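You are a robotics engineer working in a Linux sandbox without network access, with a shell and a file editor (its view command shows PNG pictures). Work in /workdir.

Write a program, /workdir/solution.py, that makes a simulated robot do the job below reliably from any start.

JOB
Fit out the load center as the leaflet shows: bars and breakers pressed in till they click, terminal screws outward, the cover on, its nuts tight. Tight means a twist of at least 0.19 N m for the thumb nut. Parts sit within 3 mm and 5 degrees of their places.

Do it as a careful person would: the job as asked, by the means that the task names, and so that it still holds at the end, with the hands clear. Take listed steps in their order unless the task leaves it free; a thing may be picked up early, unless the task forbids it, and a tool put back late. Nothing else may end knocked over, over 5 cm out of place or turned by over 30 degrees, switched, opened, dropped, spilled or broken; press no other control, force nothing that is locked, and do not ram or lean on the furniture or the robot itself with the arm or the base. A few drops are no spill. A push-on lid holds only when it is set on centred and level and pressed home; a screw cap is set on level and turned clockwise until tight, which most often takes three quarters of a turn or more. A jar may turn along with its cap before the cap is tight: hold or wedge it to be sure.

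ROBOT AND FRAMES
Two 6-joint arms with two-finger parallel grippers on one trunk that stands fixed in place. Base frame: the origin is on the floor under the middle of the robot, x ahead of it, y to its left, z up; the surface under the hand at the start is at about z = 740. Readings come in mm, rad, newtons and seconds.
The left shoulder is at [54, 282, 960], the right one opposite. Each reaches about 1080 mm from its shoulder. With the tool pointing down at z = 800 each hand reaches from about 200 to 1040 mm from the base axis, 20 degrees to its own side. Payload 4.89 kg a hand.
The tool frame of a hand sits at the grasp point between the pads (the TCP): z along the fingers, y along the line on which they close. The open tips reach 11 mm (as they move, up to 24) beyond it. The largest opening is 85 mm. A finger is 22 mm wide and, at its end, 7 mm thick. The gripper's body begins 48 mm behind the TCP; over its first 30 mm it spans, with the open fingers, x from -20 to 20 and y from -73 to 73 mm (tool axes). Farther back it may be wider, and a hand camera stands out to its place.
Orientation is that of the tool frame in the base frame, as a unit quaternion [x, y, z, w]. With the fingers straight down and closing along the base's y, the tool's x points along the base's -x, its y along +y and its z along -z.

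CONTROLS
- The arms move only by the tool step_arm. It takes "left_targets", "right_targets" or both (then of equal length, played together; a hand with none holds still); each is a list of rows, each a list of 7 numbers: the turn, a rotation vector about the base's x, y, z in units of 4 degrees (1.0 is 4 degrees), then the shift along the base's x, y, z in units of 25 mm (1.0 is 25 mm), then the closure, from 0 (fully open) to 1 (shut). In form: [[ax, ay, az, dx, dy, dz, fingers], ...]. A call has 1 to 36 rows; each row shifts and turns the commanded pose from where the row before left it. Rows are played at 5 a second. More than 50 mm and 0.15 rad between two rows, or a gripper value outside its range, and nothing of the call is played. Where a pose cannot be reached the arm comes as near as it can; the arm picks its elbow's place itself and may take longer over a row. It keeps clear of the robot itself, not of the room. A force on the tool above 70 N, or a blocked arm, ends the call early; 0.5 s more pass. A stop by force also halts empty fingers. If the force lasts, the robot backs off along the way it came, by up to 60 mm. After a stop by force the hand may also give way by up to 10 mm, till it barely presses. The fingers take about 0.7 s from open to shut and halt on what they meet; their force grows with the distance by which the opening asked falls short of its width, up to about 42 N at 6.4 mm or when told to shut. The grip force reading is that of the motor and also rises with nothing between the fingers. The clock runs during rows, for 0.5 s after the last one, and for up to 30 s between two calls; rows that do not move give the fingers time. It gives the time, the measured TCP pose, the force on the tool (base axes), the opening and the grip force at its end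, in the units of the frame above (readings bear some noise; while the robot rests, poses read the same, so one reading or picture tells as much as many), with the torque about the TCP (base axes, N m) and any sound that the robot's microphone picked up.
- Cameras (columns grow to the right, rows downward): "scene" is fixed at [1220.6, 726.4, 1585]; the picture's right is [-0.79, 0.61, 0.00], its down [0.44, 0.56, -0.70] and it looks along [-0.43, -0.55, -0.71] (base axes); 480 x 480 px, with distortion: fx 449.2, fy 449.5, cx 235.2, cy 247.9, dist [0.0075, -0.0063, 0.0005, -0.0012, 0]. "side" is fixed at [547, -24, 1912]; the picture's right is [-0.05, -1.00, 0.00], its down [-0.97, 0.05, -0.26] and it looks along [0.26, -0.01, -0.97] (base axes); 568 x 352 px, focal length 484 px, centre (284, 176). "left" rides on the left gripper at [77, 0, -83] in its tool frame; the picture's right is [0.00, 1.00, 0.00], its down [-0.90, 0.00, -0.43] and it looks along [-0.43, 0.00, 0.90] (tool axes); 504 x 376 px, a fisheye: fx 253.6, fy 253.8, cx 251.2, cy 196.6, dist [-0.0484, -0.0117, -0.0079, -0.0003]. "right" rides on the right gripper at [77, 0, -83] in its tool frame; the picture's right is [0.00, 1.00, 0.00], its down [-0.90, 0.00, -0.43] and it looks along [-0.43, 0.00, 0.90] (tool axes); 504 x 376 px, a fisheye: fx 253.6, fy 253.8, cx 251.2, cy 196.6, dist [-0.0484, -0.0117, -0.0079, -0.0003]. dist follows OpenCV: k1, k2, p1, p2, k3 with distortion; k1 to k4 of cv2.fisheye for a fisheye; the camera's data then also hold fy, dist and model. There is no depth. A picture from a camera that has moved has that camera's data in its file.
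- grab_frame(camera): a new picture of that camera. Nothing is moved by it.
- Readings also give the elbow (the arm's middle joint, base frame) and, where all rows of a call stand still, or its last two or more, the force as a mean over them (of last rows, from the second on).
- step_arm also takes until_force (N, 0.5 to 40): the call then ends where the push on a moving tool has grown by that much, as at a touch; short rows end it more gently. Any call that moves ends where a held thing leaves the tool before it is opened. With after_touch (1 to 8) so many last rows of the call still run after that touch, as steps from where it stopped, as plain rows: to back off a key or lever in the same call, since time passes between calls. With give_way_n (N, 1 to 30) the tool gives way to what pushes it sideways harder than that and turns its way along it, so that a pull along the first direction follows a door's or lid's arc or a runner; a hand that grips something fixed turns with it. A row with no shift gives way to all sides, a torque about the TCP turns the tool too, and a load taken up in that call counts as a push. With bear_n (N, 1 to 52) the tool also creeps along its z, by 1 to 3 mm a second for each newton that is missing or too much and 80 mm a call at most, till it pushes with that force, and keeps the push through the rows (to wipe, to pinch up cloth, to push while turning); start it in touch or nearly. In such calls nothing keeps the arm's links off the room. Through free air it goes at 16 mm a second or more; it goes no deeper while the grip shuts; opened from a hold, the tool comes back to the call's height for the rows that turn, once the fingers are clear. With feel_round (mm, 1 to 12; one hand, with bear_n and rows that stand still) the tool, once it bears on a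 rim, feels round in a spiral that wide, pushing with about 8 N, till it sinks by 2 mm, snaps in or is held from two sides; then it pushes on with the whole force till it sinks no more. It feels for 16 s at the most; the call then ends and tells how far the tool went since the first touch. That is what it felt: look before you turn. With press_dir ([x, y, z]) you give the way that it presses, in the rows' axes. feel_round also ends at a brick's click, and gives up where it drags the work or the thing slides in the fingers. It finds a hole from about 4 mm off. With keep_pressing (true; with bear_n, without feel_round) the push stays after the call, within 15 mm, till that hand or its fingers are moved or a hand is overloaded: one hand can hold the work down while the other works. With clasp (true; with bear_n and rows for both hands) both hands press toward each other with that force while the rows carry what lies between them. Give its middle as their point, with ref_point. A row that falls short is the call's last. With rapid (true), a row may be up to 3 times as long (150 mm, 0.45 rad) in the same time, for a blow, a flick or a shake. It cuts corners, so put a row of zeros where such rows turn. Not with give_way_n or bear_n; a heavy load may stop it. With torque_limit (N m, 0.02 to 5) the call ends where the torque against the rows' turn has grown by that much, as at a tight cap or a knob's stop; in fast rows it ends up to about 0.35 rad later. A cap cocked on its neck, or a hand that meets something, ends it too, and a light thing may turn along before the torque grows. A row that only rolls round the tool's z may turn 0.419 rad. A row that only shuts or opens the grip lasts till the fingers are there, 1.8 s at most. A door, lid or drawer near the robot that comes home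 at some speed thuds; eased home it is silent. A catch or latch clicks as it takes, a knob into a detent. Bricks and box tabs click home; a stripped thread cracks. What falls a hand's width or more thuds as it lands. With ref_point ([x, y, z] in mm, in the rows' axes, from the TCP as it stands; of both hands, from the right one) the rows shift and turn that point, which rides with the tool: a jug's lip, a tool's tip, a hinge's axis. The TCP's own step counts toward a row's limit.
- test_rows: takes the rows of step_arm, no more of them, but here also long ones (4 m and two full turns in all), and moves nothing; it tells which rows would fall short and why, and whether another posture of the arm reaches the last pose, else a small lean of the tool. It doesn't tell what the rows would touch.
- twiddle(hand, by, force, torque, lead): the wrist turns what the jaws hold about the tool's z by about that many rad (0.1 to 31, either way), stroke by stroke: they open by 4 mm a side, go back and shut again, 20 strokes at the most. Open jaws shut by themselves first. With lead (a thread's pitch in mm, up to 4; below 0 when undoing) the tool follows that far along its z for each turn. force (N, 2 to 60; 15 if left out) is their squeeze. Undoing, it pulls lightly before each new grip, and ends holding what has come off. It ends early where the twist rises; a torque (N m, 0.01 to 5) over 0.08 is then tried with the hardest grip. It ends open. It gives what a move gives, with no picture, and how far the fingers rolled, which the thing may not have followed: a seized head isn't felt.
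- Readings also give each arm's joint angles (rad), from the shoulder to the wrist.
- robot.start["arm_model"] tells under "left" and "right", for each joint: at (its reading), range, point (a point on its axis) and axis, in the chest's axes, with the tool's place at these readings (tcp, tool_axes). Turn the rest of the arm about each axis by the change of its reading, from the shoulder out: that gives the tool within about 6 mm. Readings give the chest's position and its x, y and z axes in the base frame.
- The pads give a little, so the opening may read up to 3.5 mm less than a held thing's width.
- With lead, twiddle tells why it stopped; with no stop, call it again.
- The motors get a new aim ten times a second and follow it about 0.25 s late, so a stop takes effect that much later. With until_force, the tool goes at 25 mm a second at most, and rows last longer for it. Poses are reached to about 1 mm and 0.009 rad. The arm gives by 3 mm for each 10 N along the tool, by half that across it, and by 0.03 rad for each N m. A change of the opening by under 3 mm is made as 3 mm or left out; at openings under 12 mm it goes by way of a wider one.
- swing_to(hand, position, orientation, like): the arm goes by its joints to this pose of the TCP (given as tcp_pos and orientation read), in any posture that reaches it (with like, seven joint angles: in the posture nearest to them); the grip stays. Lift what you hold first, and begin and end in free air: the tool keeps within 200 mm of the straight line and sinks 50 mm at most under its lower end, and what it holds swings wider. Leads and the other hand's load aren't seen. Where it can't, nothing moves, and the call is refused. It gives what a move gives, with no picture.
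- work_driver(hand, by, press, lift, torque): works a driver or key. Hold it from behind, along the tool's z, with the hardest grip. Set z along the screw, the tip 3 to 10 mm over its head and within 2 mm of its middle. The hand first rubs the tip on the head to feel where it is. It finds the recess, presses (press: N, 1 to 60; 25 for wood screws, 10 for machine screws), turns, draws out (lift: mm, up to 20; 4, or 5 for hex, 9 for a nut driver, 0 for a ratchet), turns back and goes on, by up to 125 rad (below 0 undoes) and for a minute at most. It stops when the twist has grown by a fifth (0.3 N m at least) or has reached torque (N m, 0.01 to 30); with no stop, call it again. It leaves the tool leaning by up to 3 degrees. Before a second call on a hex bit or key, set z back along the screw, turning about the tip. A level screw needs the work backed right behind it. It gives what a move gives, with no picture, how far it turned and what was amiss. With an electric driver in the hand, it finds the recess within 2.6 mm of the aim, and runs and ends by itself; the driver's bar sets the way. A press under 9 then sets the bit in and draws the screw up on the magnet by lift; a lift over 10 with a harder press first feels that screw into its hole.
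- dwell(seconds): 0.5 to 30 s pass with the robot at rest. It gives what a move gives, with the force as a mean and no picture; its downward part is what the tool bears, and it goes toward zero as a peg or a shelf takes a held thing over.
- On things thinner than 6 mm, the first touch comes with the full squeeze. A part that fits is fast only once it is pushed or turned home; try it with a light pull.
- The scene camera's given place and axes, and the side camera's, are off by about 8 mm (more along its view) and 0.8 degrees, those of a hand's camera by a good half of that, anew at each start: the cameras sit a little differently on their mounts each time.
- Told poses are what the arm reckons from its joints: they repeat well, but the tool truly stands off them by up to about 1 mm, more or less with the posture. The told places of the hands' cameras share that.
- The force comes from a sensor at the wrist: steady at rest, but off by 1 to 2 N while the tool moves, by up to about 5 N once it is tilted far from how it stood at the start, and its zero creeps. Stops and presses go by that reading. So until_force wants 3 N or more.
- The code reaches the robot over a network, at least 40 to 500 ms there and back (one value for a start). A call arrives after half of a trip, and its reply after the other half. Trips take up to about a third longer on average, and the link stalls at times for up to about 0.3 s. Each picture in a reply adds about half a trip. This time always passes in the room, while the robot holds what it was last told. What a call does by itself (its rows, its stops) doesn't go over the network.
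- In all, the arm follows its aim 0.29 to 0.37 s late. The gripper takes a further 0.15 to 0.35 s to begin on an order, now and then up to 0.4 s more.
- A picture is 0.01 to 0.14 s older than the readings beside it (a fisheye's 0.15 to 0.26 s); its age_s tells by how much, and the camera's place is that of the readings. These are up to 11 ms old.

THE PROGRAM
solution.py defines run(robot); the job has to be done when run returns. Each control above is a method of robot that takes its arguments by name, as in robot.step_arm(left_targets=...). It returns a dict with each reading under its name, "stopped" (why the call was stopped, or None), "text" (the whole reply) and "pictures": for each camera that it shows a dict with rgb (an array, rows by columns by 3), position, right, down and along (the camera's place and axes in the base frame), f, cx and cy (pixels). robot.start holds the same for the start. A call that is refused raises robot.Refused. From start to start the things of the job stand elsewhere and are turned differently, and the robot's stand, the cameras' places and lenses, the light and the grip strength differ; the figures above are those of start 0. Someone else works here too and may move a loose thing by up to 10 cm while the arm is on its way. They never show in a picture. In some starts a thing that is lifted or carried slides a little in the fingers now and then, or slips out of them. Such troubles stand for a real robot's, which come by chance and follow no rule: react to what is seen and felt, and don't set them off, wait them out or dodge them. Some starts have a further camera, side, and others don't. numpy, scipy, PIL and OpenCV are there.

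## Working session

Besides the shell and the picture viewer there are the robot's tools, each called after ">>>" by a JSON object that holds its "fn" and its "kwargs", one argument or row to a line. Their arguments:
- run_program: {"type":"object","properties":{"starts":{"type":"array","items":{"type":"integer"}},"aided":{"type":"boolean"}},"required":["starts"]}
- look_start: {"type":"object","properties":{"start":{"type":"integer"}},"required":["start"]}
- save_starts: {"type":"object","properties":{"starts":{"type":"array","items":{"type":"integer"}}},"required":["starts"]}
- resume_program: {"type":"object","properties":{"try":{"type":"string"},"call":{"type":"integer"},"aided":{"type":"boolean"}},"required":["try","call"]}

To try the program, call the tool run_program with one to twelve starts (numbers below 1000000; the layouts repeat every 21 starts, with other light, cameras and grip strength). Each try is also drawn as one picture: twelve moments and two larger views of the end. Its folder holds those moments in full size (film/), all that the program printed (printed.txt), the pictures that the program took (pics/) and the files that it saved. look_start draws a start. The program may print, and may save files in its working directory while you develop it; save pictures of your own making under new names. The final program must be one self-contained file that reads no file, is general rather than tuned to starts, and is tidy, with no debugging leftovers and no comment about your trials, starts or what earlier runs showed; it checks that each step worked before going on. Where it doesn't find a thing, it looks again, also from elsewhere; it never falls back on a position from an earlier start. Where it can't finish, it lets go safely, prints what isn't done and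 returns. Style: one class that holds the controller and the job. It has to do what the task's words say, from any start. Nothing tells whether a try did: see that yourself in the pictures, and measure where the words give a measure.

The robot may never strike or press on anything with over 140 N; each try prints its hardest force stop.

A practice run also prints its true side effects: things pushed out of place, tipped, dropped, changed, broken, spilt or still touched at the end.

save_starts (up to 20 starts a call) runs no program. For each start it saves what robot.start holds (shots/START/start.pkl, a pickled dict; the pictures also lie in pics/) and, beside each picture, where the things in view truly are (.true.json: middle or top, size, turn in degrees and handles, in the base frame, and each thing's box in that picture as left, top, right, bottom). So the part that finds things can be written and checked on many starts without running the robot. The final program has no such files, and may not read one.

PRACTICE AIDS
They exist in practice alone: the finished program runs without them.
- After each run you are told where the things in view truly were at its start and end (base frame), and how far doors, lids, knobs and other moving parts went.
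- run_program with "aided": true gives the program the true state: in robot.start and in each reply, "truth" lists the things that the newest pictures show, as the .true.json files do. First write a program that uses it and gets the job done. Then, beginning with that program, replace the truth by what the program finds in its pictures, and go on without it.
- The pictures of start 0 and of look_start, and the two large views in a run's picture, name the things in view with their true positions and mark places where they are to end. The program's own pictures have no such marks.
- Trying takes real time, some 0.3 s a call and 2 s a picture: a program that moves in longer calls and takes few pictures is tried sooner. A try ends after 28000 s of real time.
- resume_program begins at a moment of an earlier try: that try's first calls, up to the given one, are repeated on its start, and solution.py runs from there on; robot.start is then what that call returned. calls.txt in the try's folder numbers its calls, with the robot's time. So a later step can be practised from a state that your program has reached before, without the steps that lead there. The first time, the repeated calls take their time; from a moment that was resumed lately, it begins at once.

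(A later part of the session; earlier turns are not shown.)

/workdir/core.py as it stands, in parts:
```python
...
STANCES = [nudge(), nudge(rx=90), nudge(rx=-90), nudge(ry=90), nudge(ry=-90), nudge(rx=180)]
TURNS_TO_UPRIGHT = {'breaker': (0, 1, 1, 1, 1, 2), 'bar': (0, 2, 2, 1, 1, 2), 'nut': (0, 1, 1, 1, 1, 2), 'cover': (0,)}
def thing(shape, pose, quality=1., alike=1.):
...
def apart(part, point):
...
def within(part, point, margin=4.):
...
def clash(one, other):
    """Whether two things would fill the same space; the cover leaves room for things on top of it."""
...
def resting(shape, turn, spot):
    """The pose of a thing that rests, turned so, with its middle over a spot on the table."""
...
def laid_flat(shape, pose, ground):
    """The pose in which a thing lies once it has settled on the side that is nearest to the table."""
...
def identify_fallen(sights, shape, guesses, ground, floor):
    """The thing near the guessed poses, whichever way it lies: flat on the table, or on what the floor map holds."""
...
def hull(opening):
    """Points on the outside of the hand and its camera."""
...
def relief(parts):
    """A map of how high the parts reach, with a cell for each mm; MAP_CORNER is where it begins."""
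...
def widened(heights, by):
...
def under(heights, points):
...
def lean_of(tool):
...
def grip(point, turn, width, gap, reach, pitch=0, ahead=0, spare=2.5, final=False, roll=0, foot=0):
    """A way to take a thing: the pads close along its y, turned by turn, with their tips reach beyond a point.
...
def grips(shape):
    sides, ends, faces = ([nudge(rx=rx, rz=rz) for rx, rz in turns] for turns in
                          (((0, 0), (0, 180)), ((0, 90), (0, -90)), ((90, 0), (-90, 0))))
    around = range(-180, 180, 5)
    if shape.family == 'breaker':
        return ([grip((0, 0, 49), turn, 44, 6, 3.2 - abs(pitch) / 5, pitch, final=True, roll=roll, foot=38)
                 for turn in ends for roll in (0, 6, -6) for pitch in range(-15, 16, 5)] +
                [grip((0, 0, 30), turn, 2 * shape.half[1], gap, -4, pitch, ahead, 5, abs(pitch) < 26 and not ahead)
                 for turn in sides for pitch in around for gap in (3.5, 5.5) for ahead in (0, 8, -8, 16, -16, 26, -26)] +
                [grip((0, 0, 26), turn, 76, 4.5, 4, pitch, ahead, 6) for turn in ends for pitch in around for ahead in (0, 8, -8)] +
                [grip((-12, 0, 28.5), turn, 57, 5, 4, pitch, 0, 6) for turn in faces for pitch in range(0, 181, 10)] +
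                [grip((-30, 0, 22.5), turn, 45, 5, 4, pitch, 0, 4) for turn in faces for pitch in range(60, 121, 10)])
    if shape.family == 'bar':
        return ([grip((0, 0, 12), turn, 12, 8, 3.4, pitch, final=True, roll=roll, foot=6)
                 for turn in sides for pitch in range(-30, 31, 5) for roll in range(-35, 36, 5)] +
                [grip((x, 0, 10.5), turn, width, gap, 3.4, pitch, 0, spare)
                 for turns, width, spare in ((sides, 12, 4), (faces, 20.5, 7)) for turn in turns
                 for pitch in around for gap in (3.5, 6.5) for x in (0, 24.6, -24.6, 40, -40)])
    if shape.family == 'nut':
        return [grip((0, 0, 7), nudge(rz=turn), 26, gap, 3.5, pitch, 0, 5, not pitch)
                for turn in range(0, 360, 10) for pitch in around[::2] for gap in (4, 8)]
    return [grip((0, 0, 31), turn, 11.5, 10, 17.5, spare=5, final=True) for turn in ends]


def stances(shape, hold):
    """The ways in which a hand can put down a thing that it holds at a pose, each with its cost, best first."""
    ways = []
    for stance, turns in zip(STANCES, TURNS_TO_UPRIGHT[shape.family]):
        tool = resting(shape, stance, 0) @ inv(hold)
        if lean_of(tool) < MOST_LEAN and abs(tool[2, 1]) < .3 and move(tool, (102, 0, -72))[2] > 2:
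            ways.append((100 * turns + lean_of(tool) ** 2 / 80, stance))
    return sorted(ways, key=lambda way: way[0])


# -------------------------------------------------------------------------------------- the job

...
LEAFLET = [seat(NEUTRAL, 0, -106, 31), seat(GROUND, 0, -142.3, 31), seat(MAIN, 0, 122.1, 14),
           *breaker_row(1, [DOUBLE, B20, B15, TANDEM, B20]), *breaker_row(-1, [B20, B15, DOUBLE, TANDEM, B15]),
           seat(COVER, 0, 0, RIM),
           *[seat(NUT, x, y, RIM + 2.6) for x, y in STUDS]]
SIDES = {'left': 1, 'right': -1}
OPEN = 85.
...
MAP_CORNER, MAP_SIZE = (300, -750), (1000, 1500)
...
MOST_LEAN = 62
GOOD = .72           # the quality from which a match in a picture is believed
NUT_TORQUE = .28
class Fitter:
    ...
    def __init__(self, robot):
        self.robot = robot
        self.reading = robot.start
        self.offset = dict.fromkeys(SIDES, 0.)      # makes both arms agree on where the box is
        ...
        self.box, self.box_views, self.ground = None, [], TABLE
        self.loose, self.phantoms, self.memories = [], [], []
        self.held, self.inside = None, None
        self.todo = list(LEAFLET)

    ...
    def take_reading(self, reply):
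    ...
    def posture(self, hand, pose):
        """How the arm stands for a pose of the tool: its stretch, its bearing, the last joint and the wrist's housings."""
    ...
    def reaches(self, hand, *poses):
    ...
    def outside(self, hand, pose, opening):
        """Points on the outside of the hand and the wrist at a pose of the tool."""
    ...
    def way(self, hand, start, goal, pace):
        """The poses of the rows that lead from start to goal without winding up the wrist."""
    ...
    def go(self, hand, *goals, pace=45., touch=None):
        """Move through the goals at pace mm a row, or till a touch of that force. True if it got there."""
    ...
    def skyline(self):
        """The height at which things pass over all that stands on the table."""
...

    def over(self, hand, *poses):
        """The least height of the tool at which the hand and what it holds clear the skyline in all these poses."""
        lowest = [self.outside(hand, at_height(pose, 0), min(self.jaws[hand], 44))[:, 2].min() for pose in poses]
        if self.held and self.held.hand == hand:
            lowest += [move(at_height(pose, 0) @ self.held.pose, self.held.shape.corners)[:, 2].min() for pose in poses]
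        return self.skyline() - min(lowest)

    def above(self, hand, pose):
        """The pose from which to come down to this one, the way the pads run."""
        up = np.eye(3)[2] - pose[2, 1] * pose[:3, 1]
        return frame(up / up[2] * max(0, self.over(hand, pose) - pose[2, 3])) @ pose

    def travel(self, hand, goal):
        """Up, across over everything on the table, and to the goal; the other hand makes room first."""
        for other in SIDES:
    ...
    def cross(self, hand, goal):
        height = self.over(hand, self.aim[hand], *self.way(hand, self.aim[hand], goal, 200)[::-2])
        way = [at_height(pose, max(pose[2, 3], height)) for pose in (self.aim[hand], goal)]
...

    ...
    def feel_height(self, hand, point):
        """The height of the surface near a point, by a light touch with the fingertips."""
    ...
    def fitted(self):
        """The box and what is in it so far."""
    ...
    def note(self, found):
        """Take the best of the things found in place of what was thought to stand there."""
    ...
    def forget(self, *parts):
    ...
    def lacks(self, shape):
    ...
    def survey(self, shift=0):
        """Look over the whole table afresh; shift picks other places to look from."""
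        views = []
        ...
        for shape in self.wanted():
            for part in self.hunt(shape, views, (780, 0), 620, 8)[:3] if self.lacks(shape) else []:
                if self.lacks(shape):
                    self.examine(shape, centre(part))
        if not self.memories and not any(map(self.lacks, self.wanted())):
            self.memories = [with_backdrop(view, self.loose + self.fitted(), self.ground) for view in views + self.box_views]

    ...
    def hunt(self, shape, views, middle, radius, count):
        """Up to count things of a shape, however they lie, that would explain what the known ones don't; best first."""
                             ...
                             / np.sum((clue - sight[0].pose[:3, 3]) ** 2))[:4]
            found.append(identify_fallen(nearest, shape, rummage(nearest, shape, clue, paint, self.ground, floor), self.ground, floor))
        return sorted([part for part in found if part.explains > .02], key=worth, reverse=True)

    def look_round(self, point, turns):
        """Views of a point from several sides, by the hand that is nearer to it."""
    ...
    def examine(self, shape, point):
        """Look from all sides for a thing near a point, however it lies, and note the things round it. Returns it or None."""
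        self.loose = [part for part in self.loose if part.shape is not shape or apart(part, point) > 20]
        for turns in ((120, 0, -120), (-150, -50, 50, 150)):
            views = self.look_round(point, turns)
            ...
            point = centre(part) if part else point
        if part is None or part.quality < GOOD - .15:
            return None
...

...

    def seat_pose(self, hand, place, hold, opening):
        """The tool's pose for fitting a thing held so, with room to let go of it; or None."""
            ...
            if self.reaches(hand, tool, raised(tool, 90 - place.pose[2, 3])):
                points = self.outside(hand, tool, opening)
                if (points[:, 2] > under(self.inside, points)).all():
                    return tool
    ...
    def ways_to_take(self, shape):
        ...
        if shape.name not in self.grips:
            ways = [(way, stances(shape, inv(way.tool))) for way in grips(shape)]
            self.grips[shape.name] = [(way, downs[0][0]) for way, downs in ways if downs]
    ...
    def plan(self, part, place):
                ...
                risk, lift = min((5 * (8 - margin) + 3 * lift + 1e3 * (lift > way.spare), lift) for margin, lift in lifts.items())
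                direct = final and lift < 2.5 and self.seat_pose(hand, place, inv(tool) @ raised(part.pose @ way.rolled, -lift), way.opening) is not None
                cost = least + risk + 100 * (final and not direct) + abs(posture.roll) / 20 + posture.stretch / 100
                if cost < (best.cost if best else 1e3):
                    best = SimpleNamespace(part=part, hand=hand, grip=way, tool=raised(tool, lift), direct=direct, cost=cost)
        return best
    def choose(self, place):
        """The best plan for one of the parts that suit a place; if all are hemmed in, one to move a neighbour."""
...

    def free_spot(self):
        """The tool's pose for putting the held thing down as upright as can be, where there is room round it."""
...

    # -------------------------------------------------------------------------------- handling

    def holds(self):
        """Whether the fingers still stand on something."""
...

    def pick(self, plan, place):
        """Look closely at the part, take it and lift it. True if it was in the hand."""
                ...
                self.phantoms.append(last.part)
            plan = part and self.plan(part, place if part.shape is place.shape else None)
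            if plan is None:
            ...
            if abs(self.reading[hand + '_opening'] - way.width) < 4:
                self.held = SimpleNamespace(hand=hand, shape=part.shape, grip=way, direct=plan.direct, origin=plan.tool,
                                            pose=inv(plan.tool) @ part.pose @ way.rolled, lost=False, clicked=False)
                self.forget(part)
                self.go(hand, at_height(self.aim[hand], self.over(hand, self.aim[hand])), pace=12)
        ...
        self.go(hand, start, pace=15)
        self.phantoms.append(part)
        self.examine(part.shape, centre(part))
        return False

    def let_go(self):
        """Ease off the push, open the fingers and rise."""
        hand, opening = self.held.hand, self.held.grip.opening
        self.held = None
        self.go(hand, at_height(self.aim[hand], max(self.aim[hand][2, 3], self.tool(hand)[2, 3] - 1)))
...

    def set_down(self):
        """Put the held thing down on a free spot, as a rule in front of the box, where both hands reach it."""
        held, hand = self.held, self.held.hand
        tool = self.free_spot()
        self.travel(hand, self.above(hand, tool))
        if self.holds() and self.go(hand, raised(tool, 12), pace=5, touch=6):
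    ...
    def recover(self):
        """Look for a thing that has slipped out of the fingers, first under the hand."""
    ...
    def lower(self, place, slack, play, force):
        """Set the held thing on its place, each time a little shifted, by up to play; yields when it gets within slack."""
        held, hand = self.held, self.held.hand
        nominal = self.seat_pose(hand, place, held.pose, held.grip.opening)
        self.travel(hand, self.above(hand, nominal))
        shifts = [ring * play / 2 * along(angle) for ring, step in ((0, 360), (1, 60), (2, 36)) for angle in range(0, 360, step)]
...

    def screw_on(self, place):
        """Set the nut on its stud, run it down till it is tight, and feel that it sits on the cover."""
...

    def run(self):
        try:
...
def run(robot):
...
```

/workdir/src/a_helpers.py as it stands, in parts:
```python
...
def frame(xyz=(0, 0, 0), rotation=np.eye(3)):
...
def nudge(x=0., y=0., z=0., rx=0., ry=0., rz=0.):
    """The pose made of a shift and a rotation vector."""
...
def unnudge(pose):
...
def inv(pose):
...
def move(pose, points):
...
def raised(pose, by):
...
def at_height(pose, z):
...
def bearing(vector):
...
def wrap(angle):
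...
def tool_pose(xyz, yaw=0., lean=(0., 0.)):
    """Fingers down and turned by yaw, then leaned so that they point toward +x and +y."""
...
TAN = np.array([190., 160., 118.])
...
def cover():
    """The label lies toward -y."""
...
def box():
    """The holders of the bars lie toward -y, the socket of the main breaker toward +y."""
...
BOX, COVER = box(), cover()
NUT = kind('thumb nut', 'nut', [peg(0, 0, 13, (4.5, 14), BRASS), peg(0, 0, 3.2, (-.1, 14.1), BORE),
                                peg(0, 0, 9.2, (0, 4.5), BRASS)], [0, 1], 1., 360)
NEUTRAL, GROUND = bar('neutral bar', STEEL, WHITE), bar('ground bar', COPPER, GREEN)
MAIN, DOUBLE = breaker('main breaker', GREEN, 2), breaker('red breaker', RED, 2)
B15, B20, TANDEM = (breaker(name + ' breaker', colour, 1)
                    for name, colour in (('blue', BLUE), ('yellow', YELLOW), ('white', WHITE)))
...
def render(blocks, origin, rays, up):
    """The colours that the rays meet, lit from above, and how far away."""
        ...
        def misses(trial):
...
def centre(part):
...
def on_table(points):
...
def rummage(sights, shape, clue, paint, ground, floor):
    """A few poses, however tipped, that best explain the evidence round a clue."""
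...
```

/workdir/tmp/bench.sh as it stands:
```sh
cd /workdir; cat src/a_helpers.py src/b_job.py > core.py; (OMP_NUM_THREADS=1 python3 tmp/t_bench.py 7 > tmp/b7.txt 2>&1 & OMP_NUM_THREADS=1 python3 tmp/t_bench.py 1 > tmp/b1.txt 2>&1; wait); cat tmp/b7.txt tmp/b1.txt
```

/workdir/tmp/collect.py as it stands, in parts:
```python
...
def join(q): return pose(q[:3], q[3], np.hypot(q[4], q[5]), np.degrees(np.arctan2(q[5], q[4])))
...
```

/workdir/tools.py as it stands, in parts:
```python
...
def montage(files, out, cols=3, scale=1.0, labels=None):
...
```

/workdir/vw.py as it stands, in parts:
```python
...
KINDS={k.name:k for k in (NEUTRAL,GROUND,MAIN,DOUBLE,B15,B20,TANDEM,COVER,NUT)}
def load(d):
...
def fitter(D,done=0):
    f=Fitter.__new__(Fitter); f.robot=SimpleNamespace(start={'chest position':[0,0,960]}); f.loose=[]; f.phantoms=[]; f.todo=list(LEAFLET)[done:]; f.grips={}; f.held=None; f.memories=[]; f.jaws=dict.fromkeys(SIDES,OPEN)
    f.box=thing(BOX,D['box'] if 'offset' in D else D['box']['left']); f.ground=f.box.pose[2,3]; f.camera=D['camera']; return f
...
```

```bash
cd /workdir; cat tmp/t_plan.py; grep -n -A14 'click_in' runs/014_start1/log.txt | sed -n 16,45p | cut -c1-150
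```

```text
import sys,time,os,json,glob; sys.path.insert(0,'/workdir')
from vw import *
np.set_printoptions(precision=0,suppress=True)
D=load('runs/014_start1')
K={'neutral bar':NEUTRAL,'ground bar':GROUND,'main breaker':MAIN,'double breaker':DOUBLE,'panel cover':COVER,'thumb nut':NUT}
for s in map(int,sys.argv[1:]):
    T={}
    for fn in glob.glob('shots/%d/pics/*.true.json'%s):
        for t in json.load(open(fn))['things']: T[t['name'],tuple(t['centre'])]=t
    f=fitter(D); singles=[B15,B20,TANDEM,B20,B15,TANDEM,B20,B15]
    for t in T.values():
        sh=K.get(t['name']) or singles.pop(); f.loose.append(thing(sh,nudge(*t['centre'][:2],f.ground,rz=t['yaw']+90)))
    out=[]; t0=time.time(); n=0
    while f.todo and any(p.shape is f.todo[0].shape for p in f.loose):
        f.inside=widened(relief(f.fitted()),3); pl=f.choose(f.todo[0])
        if pl is None: out.append('NONE '+f.todo[0].shape.name); break
        n+=1+(not pl.direct)
        out.append('%s:%s%s w%d l%d r%d c%d'%(pl.part.shape.name[:3],pl.hand[0],'' if pl.direct else '*',pl.grip.width,lean_of(pl.tool),pl.grip.roll,pl.cost)); f.forget(pl.part)
        if pl.part.shape is f.todo[0].shape: f.todo.pop(0)
    print(s,'lifts',n,'%.0fs'%(time.time()-t0),' | '.join(out))
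```

```bash
cd /workdir; grep -n 'ground bar' runs/014_start1/log.txt | head -5 | cut -c1-150; awk '/fit t.*ground bar/{f=1} f{print} /fit t.*main/{exit}' runs/014_start1/log.txt | tail -16 | cut -c1-150; awk '/fit t.*thumb/{f=1} f{print} /screw_on True/{exit}' runs/014_start1/log.txt | tail -22 | cut -c1-330
```

```text
119:     <ground bar [1075.8  314.4  750.   121.1] q=0.99>
197:fit t305 call 139 <ground bar [   0.  -142.3   41.5    0. ] q=0.00>
198: choose t305 call 139 <ground bar [   0.  -142.3   41.5    0. ] q=0.00>
199: => choose <left <ground bar [1075.8  314.4  750.   121.1] q=0.99> direct=False cost=134 open=28 [1066.9  319.5  771.4  -62.3   25.1  -14.4]>
200: pick t305 call 139 <left <ground bar [1075.8  314.4  750.   121.1] q=0.99> direct=False cost=134 open=28 [1066.9  319.5  771.4  -62.3   25.1  -14
  push t386 call 172 16 808.7731070798687
   . 173 step r n1 u [ 821.1 -142.4  806.7    0.2   -0.     0.2] F [-0.6 -0.5  0.7] op 11.9 
 => lower True
 push t387 call 173 55
  . 174 step r n1 u [ 821.1 -142.3  806.7    0.2    0.1    0.2] F [-1.5 -1.   6.3] op 11.9 
  . 175 step r n1 u [ 821.2 -142.2  806.6    0.2    0.1    0.2] F [-3.2 -1.1 12.1] op 11.9 
  . 176 step r n1 u [ 821.2 -142.1  806.5    0.2    0.1    0.2] F [-4.8 -1.5 17.3] op 11.9 
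  . 177 step r n1 u [ 821.  -142.2  806.5    0.2    0.3    0.2] F [-3.2 -1.  22. ] op 11.9 
  . 178 step r n1 u [ 821.2 -142.2  806.2    0.2    0.5    0.2] F [-3.7 -1.7 27.1] op 11.9 
  . 179 step r n1 u [ 820.6 -142.1  804.1    0.2    0.8    0.2] F [-3.  -2.5 28.5] op 11.9  heard: snap
 let_go t394 call 179
  . 180 step r n1 u [ 820.7 -142.2  803.9    0.2    0.8    0.2] F [ 5.6 -0.3 -1.1] op 11.9 
  . 181 step r n1 u [ 821.  -139.7  803.6    0.3    0.8    0.3] F [ 1.1  4.8 -0.4] op 27.6 
  . 182 step r n4 u [ 818.8 -141.9  856.9    0.3    0.1    0.1] F [ 0.5 -0.3 -0.2] op 28.0 
=> fit True
fit t398 call 182 <main breaker [  0.  122.1  46.8   0. ] q=0.00>
  . 518 step l n3 u [956.3 333.9 871.9   5.3   0.3   0.4] F [ 0.4 -0.6 -0.8] op 42.3 
  . 519 step l n1 u [956.3 333.9 871.9   5.3   0.3   0.4] F [ 0.5 -0.5 -0.8] op 42.3 
  . 520 step l n22 u6 [956.2 333.4 764.3   5.3   0.3   0.4] F [ 0.2 -0.3 -0.2] op 42.3 
  . 521 step l n1 u [956.2 333.4 764.4   5.3   0.3   0.4] F [ 0.1 -0.3 -0.3] op 25.5 
  . 522 step l n10 u [956.  334.1 875.6   5.3   0.3   0.4] F [ 0.4 -0.4 -1.5] op 25.5 
 => pick True
 screw_on t1106 call 522 <thumb nut [-97.  152.   70.8   0. ] q=0.00>
  lower t1106 call 522 <thumb nut [-97.  152.   70.8   0. ] q=0.00> 11 2.0 6
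   . 523 step l n12 u [722.3 151.4 875.8 -15.1   0.1  -0. ] F [ 0.6 -0.5 -1.2] op 25.5 
   measure_hold t1110 call 523
    . 524 look 63
   => measure_hold [-1.2  1.8  2. ]
      seen thumb nut [-1.2  0.   1.8 -0.   2.  -0. ] 0.29 [('true-assumed', array([-0.5,  0.8, -1.2]), 'yaw', -37.9, 'tilt', 0)]
   . 525 step l n1 u [722.4 151.7 875.1 -15.1   0.1  -0. ] F [ 0.1 -0.2 -1.3] op 25.5 
   . 526 step l n6 u5 [722.5 151.5 855.5 -15.1   0.1  -0. ] F [ 0.6 -0.2 -1.1] op 25.5 
   . 527 step l n17 u4 [722.3 151.9 835.5 -15.1   0.1   0.1] F [ 0.5 -0.4 -0.1] op 25.5 TOUCH
   push t1117 call 527 6 840.2080663573852
  => lower True
  . 528 twid l n0 u [ 723.2  152.2  833.1 -164.8    0.2   -1.1] F [ 0.  -0.2 -1.5] op 38.5  fingers rolled: 18.326 strokes: 7
  . 529 twid l n0 u [ 722.3  152.1  830.2 -165.2    0.1   -0.6] F [ 0.3 -0.6 -0.6] op 38.1  fingers rolled: 15.708 strokes: 6
  . 530 twid l n0 u [722.7 152.1 828.5 -21.    0.4  -0.5] F [ 0.1 -0.4 -0.9] op 38.1 the twist at the wrist rose to the torque asked for fingers rolled: 3.56 strokes: 4
 => screw_on True
```

```bash
cd /workdir; python3 - <<'E'
p='src/b_job.py'; s=open(p).read()
def rep(a,b):
    global s
    assert s.count(a)==1,(s.count(a),a); s=s.replace(a,b)
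def between(a,b,new):
    global s
    i=s.index(a); j=s.index(b,i); s=s[:i]+new+s[j:]
rep("""        return [grip((0, 0, 7), nudge(rz=turn), 26, gap, 3.5, pitch, 0, 5, not pitch)
                for turn in range(0, 360, 10) for pitch in around[::2] for gap in (4, 8)]
""","""        return [grip((0, 0, 9), nudge(rz=turn), 26, gap, 5, pitch, ahead, 4, not pitch and not ahead)
                for turn in range(0, 360, 15) for pitch in around[::2] for gap in (4, 8) for ahead in (0, 7, -7)]
""")
between("def stances(","# -------------------------------------------------------------------------------------- the job",'''def stances(shape, hold, width):
    """The ways in which a hand can put down a thing that it holds at a pose, best first.

    Each has a cost, the thing's stance, and the little that it sinks where the fingers meet the table first.
    """
    ways = []
    for stance, turns in zip(STANCES, TURNS_TO_UPRIGHT[shape.family]):
        tool = resting(shape, stance, 0) @ inv(hold)
        if lean_of(tool) < MOST_LEAN and abs(tool[2, 1]) < .3 and move(tool, (102, 0, -72))[2] > 6:
            sink = max(0, .5 - tool[2, 3] - (hull(round(width)) @ tool[2, :3]).min())
            ways += [(100 * turns + lean_of(tool) ** 2 / 80 + 3 * sink, stance, sink)] * bool(sink < 5)
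    return sorted(ways, key=lambda way: way[0])


''')
rep("stances(shape, inv(way.tool)))","stances(shape, inv(way.tool), way.width))")
between("    def over(self","    def above(self",'''    def over(self, hand, *poses):
        """The least height of the tool at which the hand clears the skyline in all these poses.

        A held thing is carried no higher than it takes to clear what stands below.
        """
        poses = [at_height(pose, 0) for pose in poses]
        points = np.vstack([self.outside(hand, pose, min(self.jaws[hand], 44)) for pose in poses])
        if not (self.held and self.held.hand == hand):
            return self.skyline() - points[:, 2].min()
        points = np.vstack([points, *(move(pose @ self.held.pose, self.held.shape.skin.points) for pose in poses)])
        tops = under(widened(relief(self.loose + self.fitted()), 18), points)
        return (np.maximum(tops, self.ground + 10) + 14 - points[:, 2]).max()

''')
rep("*self.way(hand, self.aim[hand], goal, 200)[::-2])","*self.way(hand, self.aim[hand], goal, 20))")
rep("""        self.loose, self.phantoms, self.memories = [], [], []
""","""        self.loose, self.phantoms, self.memories, self.misses = [], [], [], []
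""")
rep("""            for part in self.hunt(shape, views, (780, 0), 620, 8)[:3] if self.lacks(shape) else []:
                if self.lacks(shape):
                    self.examine(shape, centre(part))
""","""            for part in self.hunt(shape, views, (780, 0), 700, 8)[:3] + [self.box] if self.lacks(shape) else []:
                if self.lacks(shape):
                    self.examine(shape, centre(part))
""")
rep("""            found.append(identify_fallen(nearest, shape, rummage(nearest, shape, clue, paint, self.ground, floor), self.ground, floor))
        return sorted([part for part in found if part.explains > .02], key=worth, reverse=True)
""","""            if not any(within(part, clue, 10) and part.quality > GOOD + .15 for part in found):
                guesses = rummage(nearest, shape, clue, paint, self.ground, floor)
                found.append(identify_fallen(nearest, shape, guesses, self.ground, floor))
        found = sorted([part for part in found if part.explains > .02 and part.quality > .15], key=worth, reverse=True)
        return [part for k, part in enumerate(found) if not any(clash(part, better) for better in found[:k])]
""")
between("        for turns in ((120, 0, -120), (-150, -50, 50, 150)):","        if part is None or part.quality < GOOD - .15","""        for count, turns in enumerate(((120, 0, -120), (-150, -50, 50, 150), (90, -30, -150))):
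            views = self.look_round(point, turns)
            if len(views) < 2:
                return None
            self.note([part for view in views for part in self.spot(view, point, 160) if part.shape is not shape])
            part = next(iter(self.hunt(shape, views, point, 220, 4)), None)
            if part and apart(part, point) > 70:
                point = centre(part)
            elif count or part and part.quality > GOOD + .08:
                break
""")
rep("""    def seat_pose(self, hand, place, hold, opening):""","""    def seat_pose(self, hand, place, hold, width):""")
rep("points = self.outside(hand, tool, opening)\n                if (points[:, 2] > under(self.inside","points = self.outside(hand, tool, width + 6)\n                if (points[:, 2] > under(self.inside")
rep("""raised(part.pose @ way.rolled, -lift), way.opening) is not None
                cost = least + risk + 100 * (final and not direct) + abs(posture.roll) / 20 + posture.stretch / 100
""","""raised(part.pose @ way.rolled, -lift), way.width) is not None
                risk += 60 * sum(np.abs(unnudge(inv(miss) @ tool)).max() < 14 for miss in self.misses)
                cost = least + risk + 100 * (final and not direct) + abs(posture.roll) / 20 + posture.stretch / 100
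""")
rep("best = SimpleNamespace(part=part, hand=hand, grip=way, tool=raised(tool, lift), direct=direct, cost=cost)","best = SimpleNamespace(part=part, place=place, hand=hand, grip=way, tool=raised(tool, lift), direct=direct, cost=cost)")
between("    def free_spot(self):","    # -------------------------------------------------------------------------------- handling",'''    def free_spot(self, room):
        """The tool's pose for putting the held thing down as upright as can be.

        The spot is near, has about that much room round it, and suits a hand that reaches the thing's place.
        """
        held, heights = self.held, relief(self.loose + self.fitted())
        cells = np.moveaxis(np.indices(MAP_SIZE), 0, -1) + MAP_CORNER
        tops, free = widened(heights, 8), cv2.distanceTransform(np.uint8((heights == 0) & on_table(cells)), cv2.DIST_L2, 3)
        goal = tool_pose(move(self.box.pose, (*held.place.pose[:2, 3], 110)) if held.place else centre(self.box))
        hands = [hand for hand in SIDES if self.reaches(hand, goal)] or list(SIDES)
        spots = np.array([move(self.box.pose, (x, y, 0)) for x in range(-310, 150, 30) for y in range(-480, 481, 30)])
        stretch = np.array([min(self.posture(hand, tool_pose(spot + [0, 0, 130])).stretch for hand in hands) for spot in spots])
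        for _, stance, sink in stances(held.shape, held.pose, held.grip.width):
            extra = 0 if stance[2, 2] > .9 else 60
            costs = np.linalg.norm(spots - self.aim[held.hand][:3, 3], axis=1) / 6 + 1e3 * (stretch > 790 - extra)
            costs -= np.minimum(under(free, spots), held.shape.half[0] + room + extra)
            for spot in spots[np.argsort(costs)][:120]:
                poses = [resting(held.shape, nudge(rz=turn) @ stance, spot) for turn in range(0, 360, 15)]
                for pose in sorted(poses, key=lambda pose: abs(self.posture(held.hand, pose @ inv(held.pose)).roll)):
                    tool, footprint = raised(pose @ inv(held.pose), sink), move(pose, held.shape.skin.points)
                    if under(tops, footprint).any() or under(free, footprint).min() < 20:
                        continue
                    points = self.outside(held.hand, tool, held.grip.opening)
                    if self.reaches(held.hand, tool, raised(tool, 95)) and (points[:, 2] > under(tops, points) + 6).all():
                        return tool
        return held.origin

''')
rep("""    def pick(self, plan, place):""","""    def pick(self, plan):""")
rep("plan = part and self.plan(part, place if part.shape is place.shape else None)","plan = part and self.plan(part, last.place)")
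rep("""                self.held = SimpleNamespace(hand=hand, shape=part.shape, grip=way, direct=plan.direct, origin=plan.tool,
                                            pose=inv(plan.tool) @ part.pose @ way.rolled, lost=False, clicked=False)
""","""                self.held = SimpleNamespace(hand=hand, shape=part.shape, grip=way, place=plan.place, direct=plan.direct,
                                            origin=plan.tool, pose=inv(plan.tool) @ part.pose @ way.rolled, lost=False, clicked=False)
""")
rep("""        self.phantoms.append(part)
        self.examine(part.shape, centre(part))
""","""        self.phantoms.append(part)
        self.misses.append(plan.tool)
        self.examine(part.shape, centre(part))
""")
rep('''    def let_go(self):
        """Ease off the push, open the fingers and rise."""
        hand, opening = self.held.hand, self.held.grip.opening
''','''    def let_go(self, gap=OPEN):
        """Ease off the push, open the fingers by no more than gap a side, and rise."""
        hand, opening = self.held.hand, min(self.held.grip.opening, self.held.grip.width + 2 * gap)
''')
rep('''    def set_down(self):
        """Put the held thing down on a free spot, as a rule in front of the box, where both hands reach it."""
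        held, hand = self.held, self.held.hand
        tool = self.free_spot()
''','''    def set_down(self, room=60):
        """Put the held thing down on a free spot. True if it was still in the hand."""
        held, hand = self.held, self.held.hand
        tool = self.free_spot(room)
''')
rep("held.pose, held.grip.opening)\n        self.travel(hand, self.above(hand, nominal))","held.pose, held.grip.width)\n        self.travel(hand, self.above(hand, nominal))")
between("    def screw_on(self","    def run(self):",'''    def twist(self, way, ending):
        """Turn the nut on (way 1) or off (way -1) till the robot tells of that ending."""
        hand = self.held.hand
        for _ in range(5):
            self.take_reading(self.robot.twiddle(hand=hand, by=31 * way, force=15, torque=NUT_TORQUE * (2 - way), lead=1. * way))
            self.aim[hand], self.jaws[hand] = self.tool(hand), self.reading[hand + '_opening']
            if self.reading['stopped']:
                break
        return ending in (self.reading['stopped'] or '')

    def screw_on(self, place):
        """Set the nut on its stud, run it down till it is tight, and feel that it sits on the cover."""
        hand = self.held.hand
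        for tool in self.lower(place, 13, 1.8, 6):
            self.go(hand, raised(tool, -2), pace=2, touch=3)
            if self.twist(1, 'rose to the torque'):
                top = move(self.box.pose @ place.pose, 2 * NUT.middle)
                return self.feel_height(hand, top) < top[2] + 3
            break
        return False

    def fit(self, place):
        """Fetch a part for the place and fit it. True once it is fast."""
        method = {'cover': self.put_cover_on, 'nut': self.screw_on}.get(place.shape.family, self.click_in)
        shifts, self.inside, self.misses = [0, 50, -50], widened(relief(self.fitted()), 2), []
        for attempt in range(16):
            plan = self.choose(place)
            if plan is None:
                if not shifts:
                    return False
                self.survey(shifts.pop(0))
            elif self.pick(plan):
                if self.holds() and self.held.direct and method(place):
                    self.let_go(3)
                    return True
                if not (self.holds() and self.set_down(60 + 15 * attempt)):
                    self.recover()
        return False

''')
open(p,'w').write(s)
E
sed -i "s/f.phantoms=\[\];/f.phantoms=[]; f.misses=[];/" vw.py; sed -i 's/widened(relief(f.fitted()),3)/widened(relief(f.fitted()),2)/' tmp/t_plan.py; cat src/a_helpers.py src/b_job.py > core.py; python3 tmp/t_plan.py 1 7 | cut -c1-700
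```

```text
1 lifts 18 8s neu:l w12 l4 r0 c4 | gro:l w12 l28 r25 c40 | mai:r w51 l9 r0 c5 | red:r w44 l16 r6 c39 | yel:r w44 l4 r0 c2 | blu:r w44 l0 r0 c4 | whi:r w44 l0 r0 c4 | yel:r w44 l0 r0 c2 | yel:r w44 l0 r0 c3 | blu:r w44 l0 r0 c5 | red:r* w51 l9 r0 c106 | whi:r w44 l0 r0 c5 | blu:r w44 l0 r0 c5 | cov:l w11 l0 r0 c0 | thu:l w26 l0 r0 c0 | thu:l* w26 l29 r0 c126
7 lifts 19 8s neu:l w12 l4 r0 c3 | gro:l w12 l28 r25 c39 | mai:r w51 l9 r0 c6 | red:r w44 l15 r0 c10 | yel:l w44 l0 r0 c2 | blu:r w44 l0 r0 c3 | whi:r w44 l0 r0 c5 | yel:r w44 l0 r0 c3 | yel:r w44 l0 r0 c4 | blu:r w44 l0 r0 c4 | red:r* w51 l15 r0 c108 | whi:r w44 l6 r6 c35 | blu:r w44 l0 r0 c5 | cov:l w11 l0 r0 c0 | thu:l* w26 l20 r0 c124 | thu:l* w26 l29 r0 c133
```

```bash
cd /workdir; cat > tmp/drops.py <<'E'
"""my own little physics model: rest poses of dropped parts, for planning tests"""
import sys,time,os,json,glob; sys.path.insert(0,'/workdir')
from vw import *
import mujoco
K={'neutral bar':NEUTRAL,'ground bar':GROUND,'main breaker':MAIN,'double breaker':DOUBLE,'panel cover':COVER,'thumb nut':NUT}
BASE=dict(box=nudge(820,0,740),offset={},camera={})
def layout(s,rng):
    T={}
    for fn in glob.glob('/workdir/shots/%d/pics/*.true.json'%s):
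        for t in json.load(open(fn))['things']: T[t['name'],tuple(t['centre'])]=t
    singles=[B15,B20,TANDEM,B20,B15,TANDEM,B20,B15]; rng.shuffle(singles)
    return [thing(K.get(t['name']) or singles.pop(),nudge(*t['centre'][:2],740,rz=t['yaw']+90)) for t in T.values()]
def geoms(shape):
    out=''
    for r in shape.blocks:
        c,h=(r[:3]+r[3:6])/2e3,(r[3:6]-r[:3])/2e3
        if h.min()<.0004 or (r[10] and h[0]<.005 and shape is not BOX) or (shape.family=='bar' and h[0]<.01): continue
        out+='<geom type="%s" pos="%f %f %f" size="%s"/>'%('cylinder' if r[10] else 'box',*c,' '.join(map(str,h[[0,2]] if r[10] else h)))
    if shape is BOX:
        for s in (1,-1):
            for k in range(6): out+='<geom type="box" pos="%f %f .019" size=".0087 .0008 .0057"/>'%(s*.016,(k-2.5)*.0262)
    return out
def body(p,free):
    q=Rotation.from_matrix(p.pose[:3,:3]).as_quat()
    return '<body pos="%f %f %f" quat="%f %f %f %f">%s%s</body>'%(*p.pose[:3,3]/1e3,q[3],*q[:3],'<freejoint/>' if free else '',geoms(p.shape))
def drop(part,loose,fixed,vel,spin):
    xml='<mujoco><option timestep=".001"/><default><geom friction=".6 .005 .0001" solref=".005 .7" density="1300"/></default><worldbody><geom type="box" pos=".845 0 .72" size=".405 .75 .02"/>'+body(part,1)+''.join(body(p,1) for p in loose)+''.join(body(p,0) for p in fixed)+'</worldbody></mujoco>'
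    m=mujoco.MjModel.from_xml_string(xml); d=mujoco.MjData(m); d.qvel[:3]=vel/1e3; d.qvel[3:6]=spin
    mujoco.mj_step(m,d,2000); out=[]
    for k,p in enumerate([part]+loose):
        q=d.qpos[7*k:7*k+7]; out.append(thing(p.shape,frame(q[:3]*1e3,Rotation.from_quat([*q[4:7],q[3]]).as_matrix())))
    return out
if __name__=='__main__':
    rng=np.random.default_rng(0); cases=[]
    while len(cases)<400:
        s=int(rng.integers(0,11)); L=layout(s,rng); done=int(rng.integers(0,18)); f=fitter(BASE,done)
        for pl in LEAFLET[:min(done,14)]:
            c=[p for p in L if p.shape is pl.shape]
            if c: p=c[rng.integers(len(c))]; L=[x for x in L if x is not p]
        c=[p for p in L if p.shape is f.todo[0].shape]
        if not c: continue
        p=c[rng.integers(len(c))]; f.loose=[x for x in L if x is not p]; goal=f.box.pose@f.todo[0].pose
        if p.shape is NUT: p=thing(NUT,nudge(rng.uniform(620,900),rng.uniform(240,300),740))
        H=widened(relief(f.loose+f.fitted()),18); u=rng.uniform(-.3,1.1); turn=wrap(bearing(goal[:2,0])-bearing(p.pose[:2,0]))
        at=lambda u: nudge(*(p.pose[:3,3]*(1-u)+goal[:3,3]*u),rz=bearing(p.pose[:2,0])+u*turn)
        h=max(max(under(H,move(at(t),p.shape.skin.points)).max() for t in np.linspace(0,1,20)),750)+14
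        pose=at_height(at(np.clip(u,0,1)),h if u>0 else h+(h-745)*u/.3); d=goal[:3,3]-p.pose[:3,3]; d[2]=0
        vel=d/np.linalg.norm(d)*150*(0<u<1)
        R=drop(thing(p.shape,pose),f.loose,f.fitted(),vel,rng.normal(size=3)*3)
        cases.append(dict(s=s,done=done,u=u,parts=[(x.shape.name,x.pose) for x in R]))
    pickle.dump(cases,open('/workdir/tmp/drops.pkl','wb'))
    import collections; C=collections.Counter()
    for c in cases:
        n,P=c['parts'][0]; p=thing(KINDS[n],P); ce=centre(p)
        C[p.shape.family,'floor' if ce[2]<700 else 'box' if abs(ce[0]-820)<115 and abs(ce[1])<170 else 'table','up' if P[2,2]>.999 else 'flat' if np.abs(P[2,:3]).max()>.995 or (p.shape is NUT and abs(P[2,2])<.1) else 'tipped']+=1
    for k in sorted(C): print(k,C[k])
E
time python3 tmp/drops.py
```

```text
('bar', 'box', 'flat') 6
('bar', 'box', 'tipped') 12
('bar', 'box', 'up') 2
('bar', 'table', 'flat') 3
('bar', 'table', 'tipped') 2
('bar', 'table', 'up') 11
('breaker', 'box', 'flat') 19
('breaker', 'box', 'tipped') 99
('breaker', 'box', 'up') 8
('breaker', 'table', 'flat') 46
('breaker', 'table', 'tipped') 10
('breaker', 'table', 'up') 65
('cover', 'box', 'tipped') 3
('cover', 'box', 'up') 8
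('cover', 'table', 'tipped') 3
('cover', 'table', 'up') 5
('nut', 'box', 'flat') 10
('nut', 'box', 'tipped') 4
('nut', 'box', 'up') 13
('nut', 'table', 'flat') 19
('nut', 'table', 'tipped') 14
('nut', 'table', 'up') 38
real	1m23.184s
user	1m22.537s
sys	0m0.149s
```

```bash
cd /workdir; cat > tmp/t_chain.py <<'E'
import sys,collections; sys.path.insert(0,'/workdir/tmp')
from drops import *
np.set_printoptions(precision=0,suppress=True)
cases=pickle.load(open('/workdir/tmp/drops.pkl','rb')); part_i=int(sys.argv[1]); G={}; C=collections.defaultdict(list); only=[int(x) for x in sys.argv[2:]]
for i,c in enumerate(cases):
    if i%2!=part_i and not only or only and i not in only: continue
    f=fitter(BASE,c['done']); f.grips=G; f.loose=[thing(KINDS[n],P) for n,P in c['parts']]; p=f.loose[0]; place=f.todo[0]; ce=centre(p)
    f.loose=[thing(x.shape,laid_flat(x.shape,x.pose,740)) if x.pose[2,2]>.9995 and x.pose[2,3]<741 else x for x in f.loose]; p=f.loose[0]
    P=p.pose; key=(p.shape.family,'box' if abs(ce[0]-820)<115 and abs(ce[1])<170 else 'table','up' if P[2,2]>.999 else 'flat' if np.abs(P[2,:3]).max()>.995 or (p.shape is NUT and abs(P[2,2])<.1) else 'tipped')
    f.inside=widened(relief(f.fitted()),2); steps=[]; t=time.time(); res='loop'
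    for k in range(7):
        pl=f.plan(p,place)
        if pl is None: res='none%d'%k; break
        steps.append('%s w%d l%d c%d'%(pl.hand[0],pl.grip.width,lean_of(pl.tool),pl.cost))
        if pl.direct: res='ok'; break
        f.held=SimpleNamespace(hand=pl.hand,shape=p.shape,grip=pl.grip,place=place,origin=pl.tool,pose=inv(pl.tool)@p.pose@pl.grip.rolled); f.forget(p); f.aim={pl.hand:pl.tool}
        tool=f.free_spot(60+15*k); p=thing(p.shape,laid_flat(p.shape,tool@f.held.pose,740)); f.loose.append(p); steps[-1]+=' ->%s%s'%(centre(p)[:2],'ORIGIN' if tool is pl.tool else ''); f.held=None
    C[key].append((res,len(steps)))
    if res!='ok' or only or len(steps)>4: print(i,key,'done',c['done'],ce,'up',P[2,:3].round(2).tolist(),res,' | '.join(steps),'%.0fs'%(time.time()-t),flush=True)
for k in sorted(C): print(k,len(C[k]),dict(collections.Counter(r for r,_ in C[k])),'lifts %.1f'%np.mean([n for _,n in C[k]]))
E
(OMP_NUM_THREADS=1 timeout 560 python3 tmp/t_chain.py 0 > tmp/c0.txt 2>&1 & OMP_NUM_THREADS=1 timeout 560 python3 tmp/t_chain.py 1 > tmp/c1.txt 2>&1; wait); cat tmp/c0.txt | cut -c1-250; tail -22 tmp/c1.txt | cut -c1-200
```

```text
4 ('bar', 'box', 'tipped') done 0 [829. -87. 774.] up [-0.17, 0.57, 0.8] none0  1s
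8 ('nut', 'table', 'flat') done 14 [787. 267. 747.] up [0.0, -0.0, -1.0] ok l w26 l50 c267 ->[780. 330.] | l w26 l0 c198 ->[780. 330.] | l w26 l0 c198 ->[780. 360.] | l w26 l33 c186 ->[780. 360.] | l w26 l0 c-1 2s
16 ('breaker', 'box', 'tipped') done 9 [778.  -7. 776.] up [-0.1, -0.99, 0.0] none0  1s
84 ('breaker', 'box', 'tipped') done 7 [731. -97. 781.] up [0.65, 0.46, -0.61] none0  1s
94 ('bar', 'box', 'flat') done 1 [ 830. -138.  780.] up [0.0, 1.0, -0.0] none0  0s
102 ('breaker', 'box', 'tipped') done 6 [ 902. -119.  813.] up [0.4, -0.81, -0.42] loop r w76 l25 c217 ->[ 870. -480.] | r w76 l0 c202 ->[ 870. -480.] | r w76 l0 c202 ->[ 870. -480.] | r w76 l0 c202 ->[ 870. -480.] | r w76 l0 c202 ->[ 870. -480.] | r
146 ('breaker', 'table', 'flat') done 4 [ 680. -115.  778.] up [1.0, -0.0, -0.0] none0  1s
154 ('breaker', 'box', 'tipped') done 5 [864. -52. 774.] up [-0.21, 0.98, -0.0] none0  0s
168 ('bar', 'box', 'tipped') done 1 [867. -16. 764.] up [-0.0, 0.75, -0.66] none0  0s
192 ('breaker', 'box', 'tipped') done 8 [765.  70. 783.] up [0.02, 0.92, 0.39] none0  0s
206 ('nut', 'table', 'flat') done 15 [ 973. -119.  753.] up [0.18, 0.98, -0.0] none0  0s
240 ('breaker', 'box', 'tipped') done 11 [789. -65. 787.] up [-0.65, -0.76, -0.0] none0  0s
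242 ('nut', 'table', 'flat') done 16 [896. 190. 747.] up [0.0, -0.0, -1.0] loop l w26 l10 c327 ->[870. 330.] | l w26 l59 c269 ->[870. 330.] | l w26 l0 c199 ->[870. 360.] | l w26 l0 c199 ->[870. 360.] | l w26 l0 c199 ->[870. 390.] | l w26 l0 c199 ->[8
336 ('breaker', 'box', 'tipped') done 5 [862. -52. 774.] up [-0.2, 0.98, 0.02] none0  0s
374 ('nut', 'table', 'flat') done 14 [737. 178. 753.] up [0.51, 0.86, 0.0] none0  1s
('bar', 'box', 'flat') 3 {'none0': 1, 'ok': 2} lifts 2.3
('bar', 'box', 'tipped') 5 {'none0': 2, 'ok': 3} lifts 1.6
('bar', 'box', 'up') 1 {'ok': 1} lifts 1.0
('bar', 'table', 'flat') 2 {'ok': 2} lifts 3.0
('bar', 'table', 'tipped') 1 {'ok': 1} lifts 2.0
('bar', 'table', 'up') 6 {'ok': 6} lifts 1.0
('breaker', 'box', 'flat') 7 {'ok': 7} lifts 2.0
('breaker', 'box', 'tipped') 52 {'ok': 45, 'none0': 6, 'loop': 1} lifts 2.1
('breaker', 'box', 'up') 3 {'ok': 3} lifts 1.0
('breaker', 'table', 'flat') 21 {'ok': 20, 'none0': 1} lifts 2.3
('breaker', 'table', 'tipped') 6 {'ok': 6} lifts 2.7
('breaker', 'table', 'up') 34 {'ok': 34} lifts 1.1
('cover', 'box', 'tipped') 3 {'ok': 3} lifts 2.0
('cover', 'box', 'up') 3 {'ok': 3} lifts 1.0
('cover', 'table', 'tipped') 2 {'ok': 2} lifts 2.0
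('cover', 'table', 'up') 3 {'ok': 3} lifts 1.0
('nut', 'box', 'flat') 6 {'ok': 6} lifts 3.0
('nut', 'box', 'tipped') 2 {'ok': 2} lifts 2.5
('nut', 'box', 'up') 5 {'ok': 5} lifts 1.4
('nut', 'table', 'flat') 11 {'ok': 8, 'none0': 2, 'loop': 1} lifts 2.8
('nut', 'table', 'tipped') 6 {'ok': 6} lifts 2.0
('nut', 'table', 'up') 18 {'ok': 18} lifts 1.1
391 ('breaker', 'table', 'flat') done 11 [ 813. -207.  752.] up [-0.0, -1.0, 0.0] loop r w76 l0 c205 ->[ 870. -420.] | r w76 l0 c202 ->[ 870. -450.] | r w76 l0 c202 ->[ 870. -450.] | r w76 l0 c202 ->[
('bar', 'box', 'flat') 3 {'ok': 3} lifts 2.3
('bar', 'box', 'tipped') 7 {'ok': 7} lifts 2.7
('bar', 'box', 'up') 1 {'ok': 1} lifts 2.0
('bar', 'table', 'flat') 1 {'ok': 1} lifts 3.0
('bar', 'table', 'tipped') 1 {'ok': 1} lifts 3.0
('bar', 'table', 'up') 5 {'ok': 5} lifts 1.0
('breaker', 'box', 'flat') 12 {'ok': 8, 'none0': 4} lifts 1.5
('breaker', 'box', 'tipped') 47 {'ok': 46, 'none0': 1} lifts 2.1
('breaker', 'box', 'up') 5 {'ok': 5} lifts 1.0
('breaker', 'table', 'flat') 25 {'ok': 22, 'loop': 3} lifts 3.0
('breaker', 'table', 'tipped') 4 {'ok': 4} lifts 2.5
('breaker', 'table', 'up') 31 {'ok': 31} lifts 1.2
('cover', 'box', 'up') 5 {'ok': 5} lifts 1.0
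('cover', 'table', 'tipped') 1 {'ok': 1} lifts 2.0
('cover', 'table', 'up') 2 {'ok': 2} lifts 1.0
('nut', 'box', 'flat') 4 {'ok': 4} lifts 2.5
('nut', 'box', 'tipped') 2 {'ok': 2} lifts 2.5
('nut', 'box', 'up') 8 {'ok': 8} lifts 1.6
('nut', 'table', 'flat') 8 {'ok': 6, 'loop': 2} lifts 3.9
('nut', 'table', 'tipped') 8 {'ok': 7, 'none0': 1} lifts 2.0
('nut', 'table', 'up') 20 {'ok': 19, 'none0': 1} lifts 1.1
```

```bash
cd /workdir; cat > tmp/t_show.py <<'E'
import sys; sys.path.insert(0,'/workdir/tmp')
from drops import *
cases=pickle.load(open('/workdir/tmp/drops.pkl','rb')); ims=[]
def scene(parts,c,n=260,span=130):
    o=c+[-150,0,500]; g=np.stack(np.meshgrid(np.linspace(span,-span,n),np.linspace(span,-span,n),indexing='ij'),-1)
    rays=(c+np.insert(g,2,0,-1)-o).reshape(-1,3); rays/=np.linalg.norm(rays,axis=1)[:,None]
    im=np.tile(TAN,(n*n,1)); dep=np.full(n*n,1e9)
    for k,p in enumerate(parts):
        col,d=render(p.shape.blocks,move(inv(p.pose),o),rays@p.pose[:3,:3],p.pose[2,:3]); m=d<dep; im[m]=col[m]+(k==0)*np.array([50,0,50]); dep[m]=d[m]
    e=np.abs(cv2.Laplacian(np.minimum(dep,700).reshape(n,n),cv2.CV_64F))>2; im=im.reshape(n,n,3); im[e]*=.4
    return np.uint8(im.clip(0,255))[...,::-1].copy()
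ids=[int(x) for x in sys.argv[1:]]
for i in ids:
    c=cases[i]; f=fitter(BASE,c['done']); L=[thing(KINDS[n],P) for n,P in c['parts']]; ce=centre(L[0])
    ims.append(scene([p for p in L+f.fitted() if apart(p,ce)<330],ce))
montage(ims,'/workdir/tmp/m1.png',6,labels=ids)
E
ids=$(grep -h none0 tmp/c0.txt tmp/c1.txt | grep -v '^(' | cut -d' ' -f1); echo $ids; python3 tmp/t_show.py $ids; grep -h none0 tmp/c1.txt | grep -v '^(' | cut -c1-150
```

```text
4 16 84 94 146 154 168 192 206 240 336 374 97 185 201 277 309 333 335
97 ('breaker', 'box', 'flat') done 9 [768.   2. 775.] up [-0.09, -1.0, -0.01] none0  0s
185 ('nut', 'table', 'tipped') done 16 [921. 183. 752.] up [-0.27, -0.71, 0.65] none0  0s
201 ('breaker', 'box', 'flat') done 9 [767.   4. 775.] up [-0.09, -1.0, 0.01] none0  0s
277 ('breaker', 'box', 'flat') done 9 [765.   0. 775.] up [-0.09, -1.0, 0.01] none0  0s
309 ('breaker', 'box', 'flat') done 9 [768. -10. 775.] up [-0.08, -1.0, 0.02] none0  0s
333 ('breaker', 'box', 'tipped') done 6 [901. -81. 778.] up [-0.1, 0.95, -0.29] none0  0s
335 ('nut', 'table', 'up') done 16 [955.  61. 747.] up [-0.0, 0.0, 1.0] none0  1s
```

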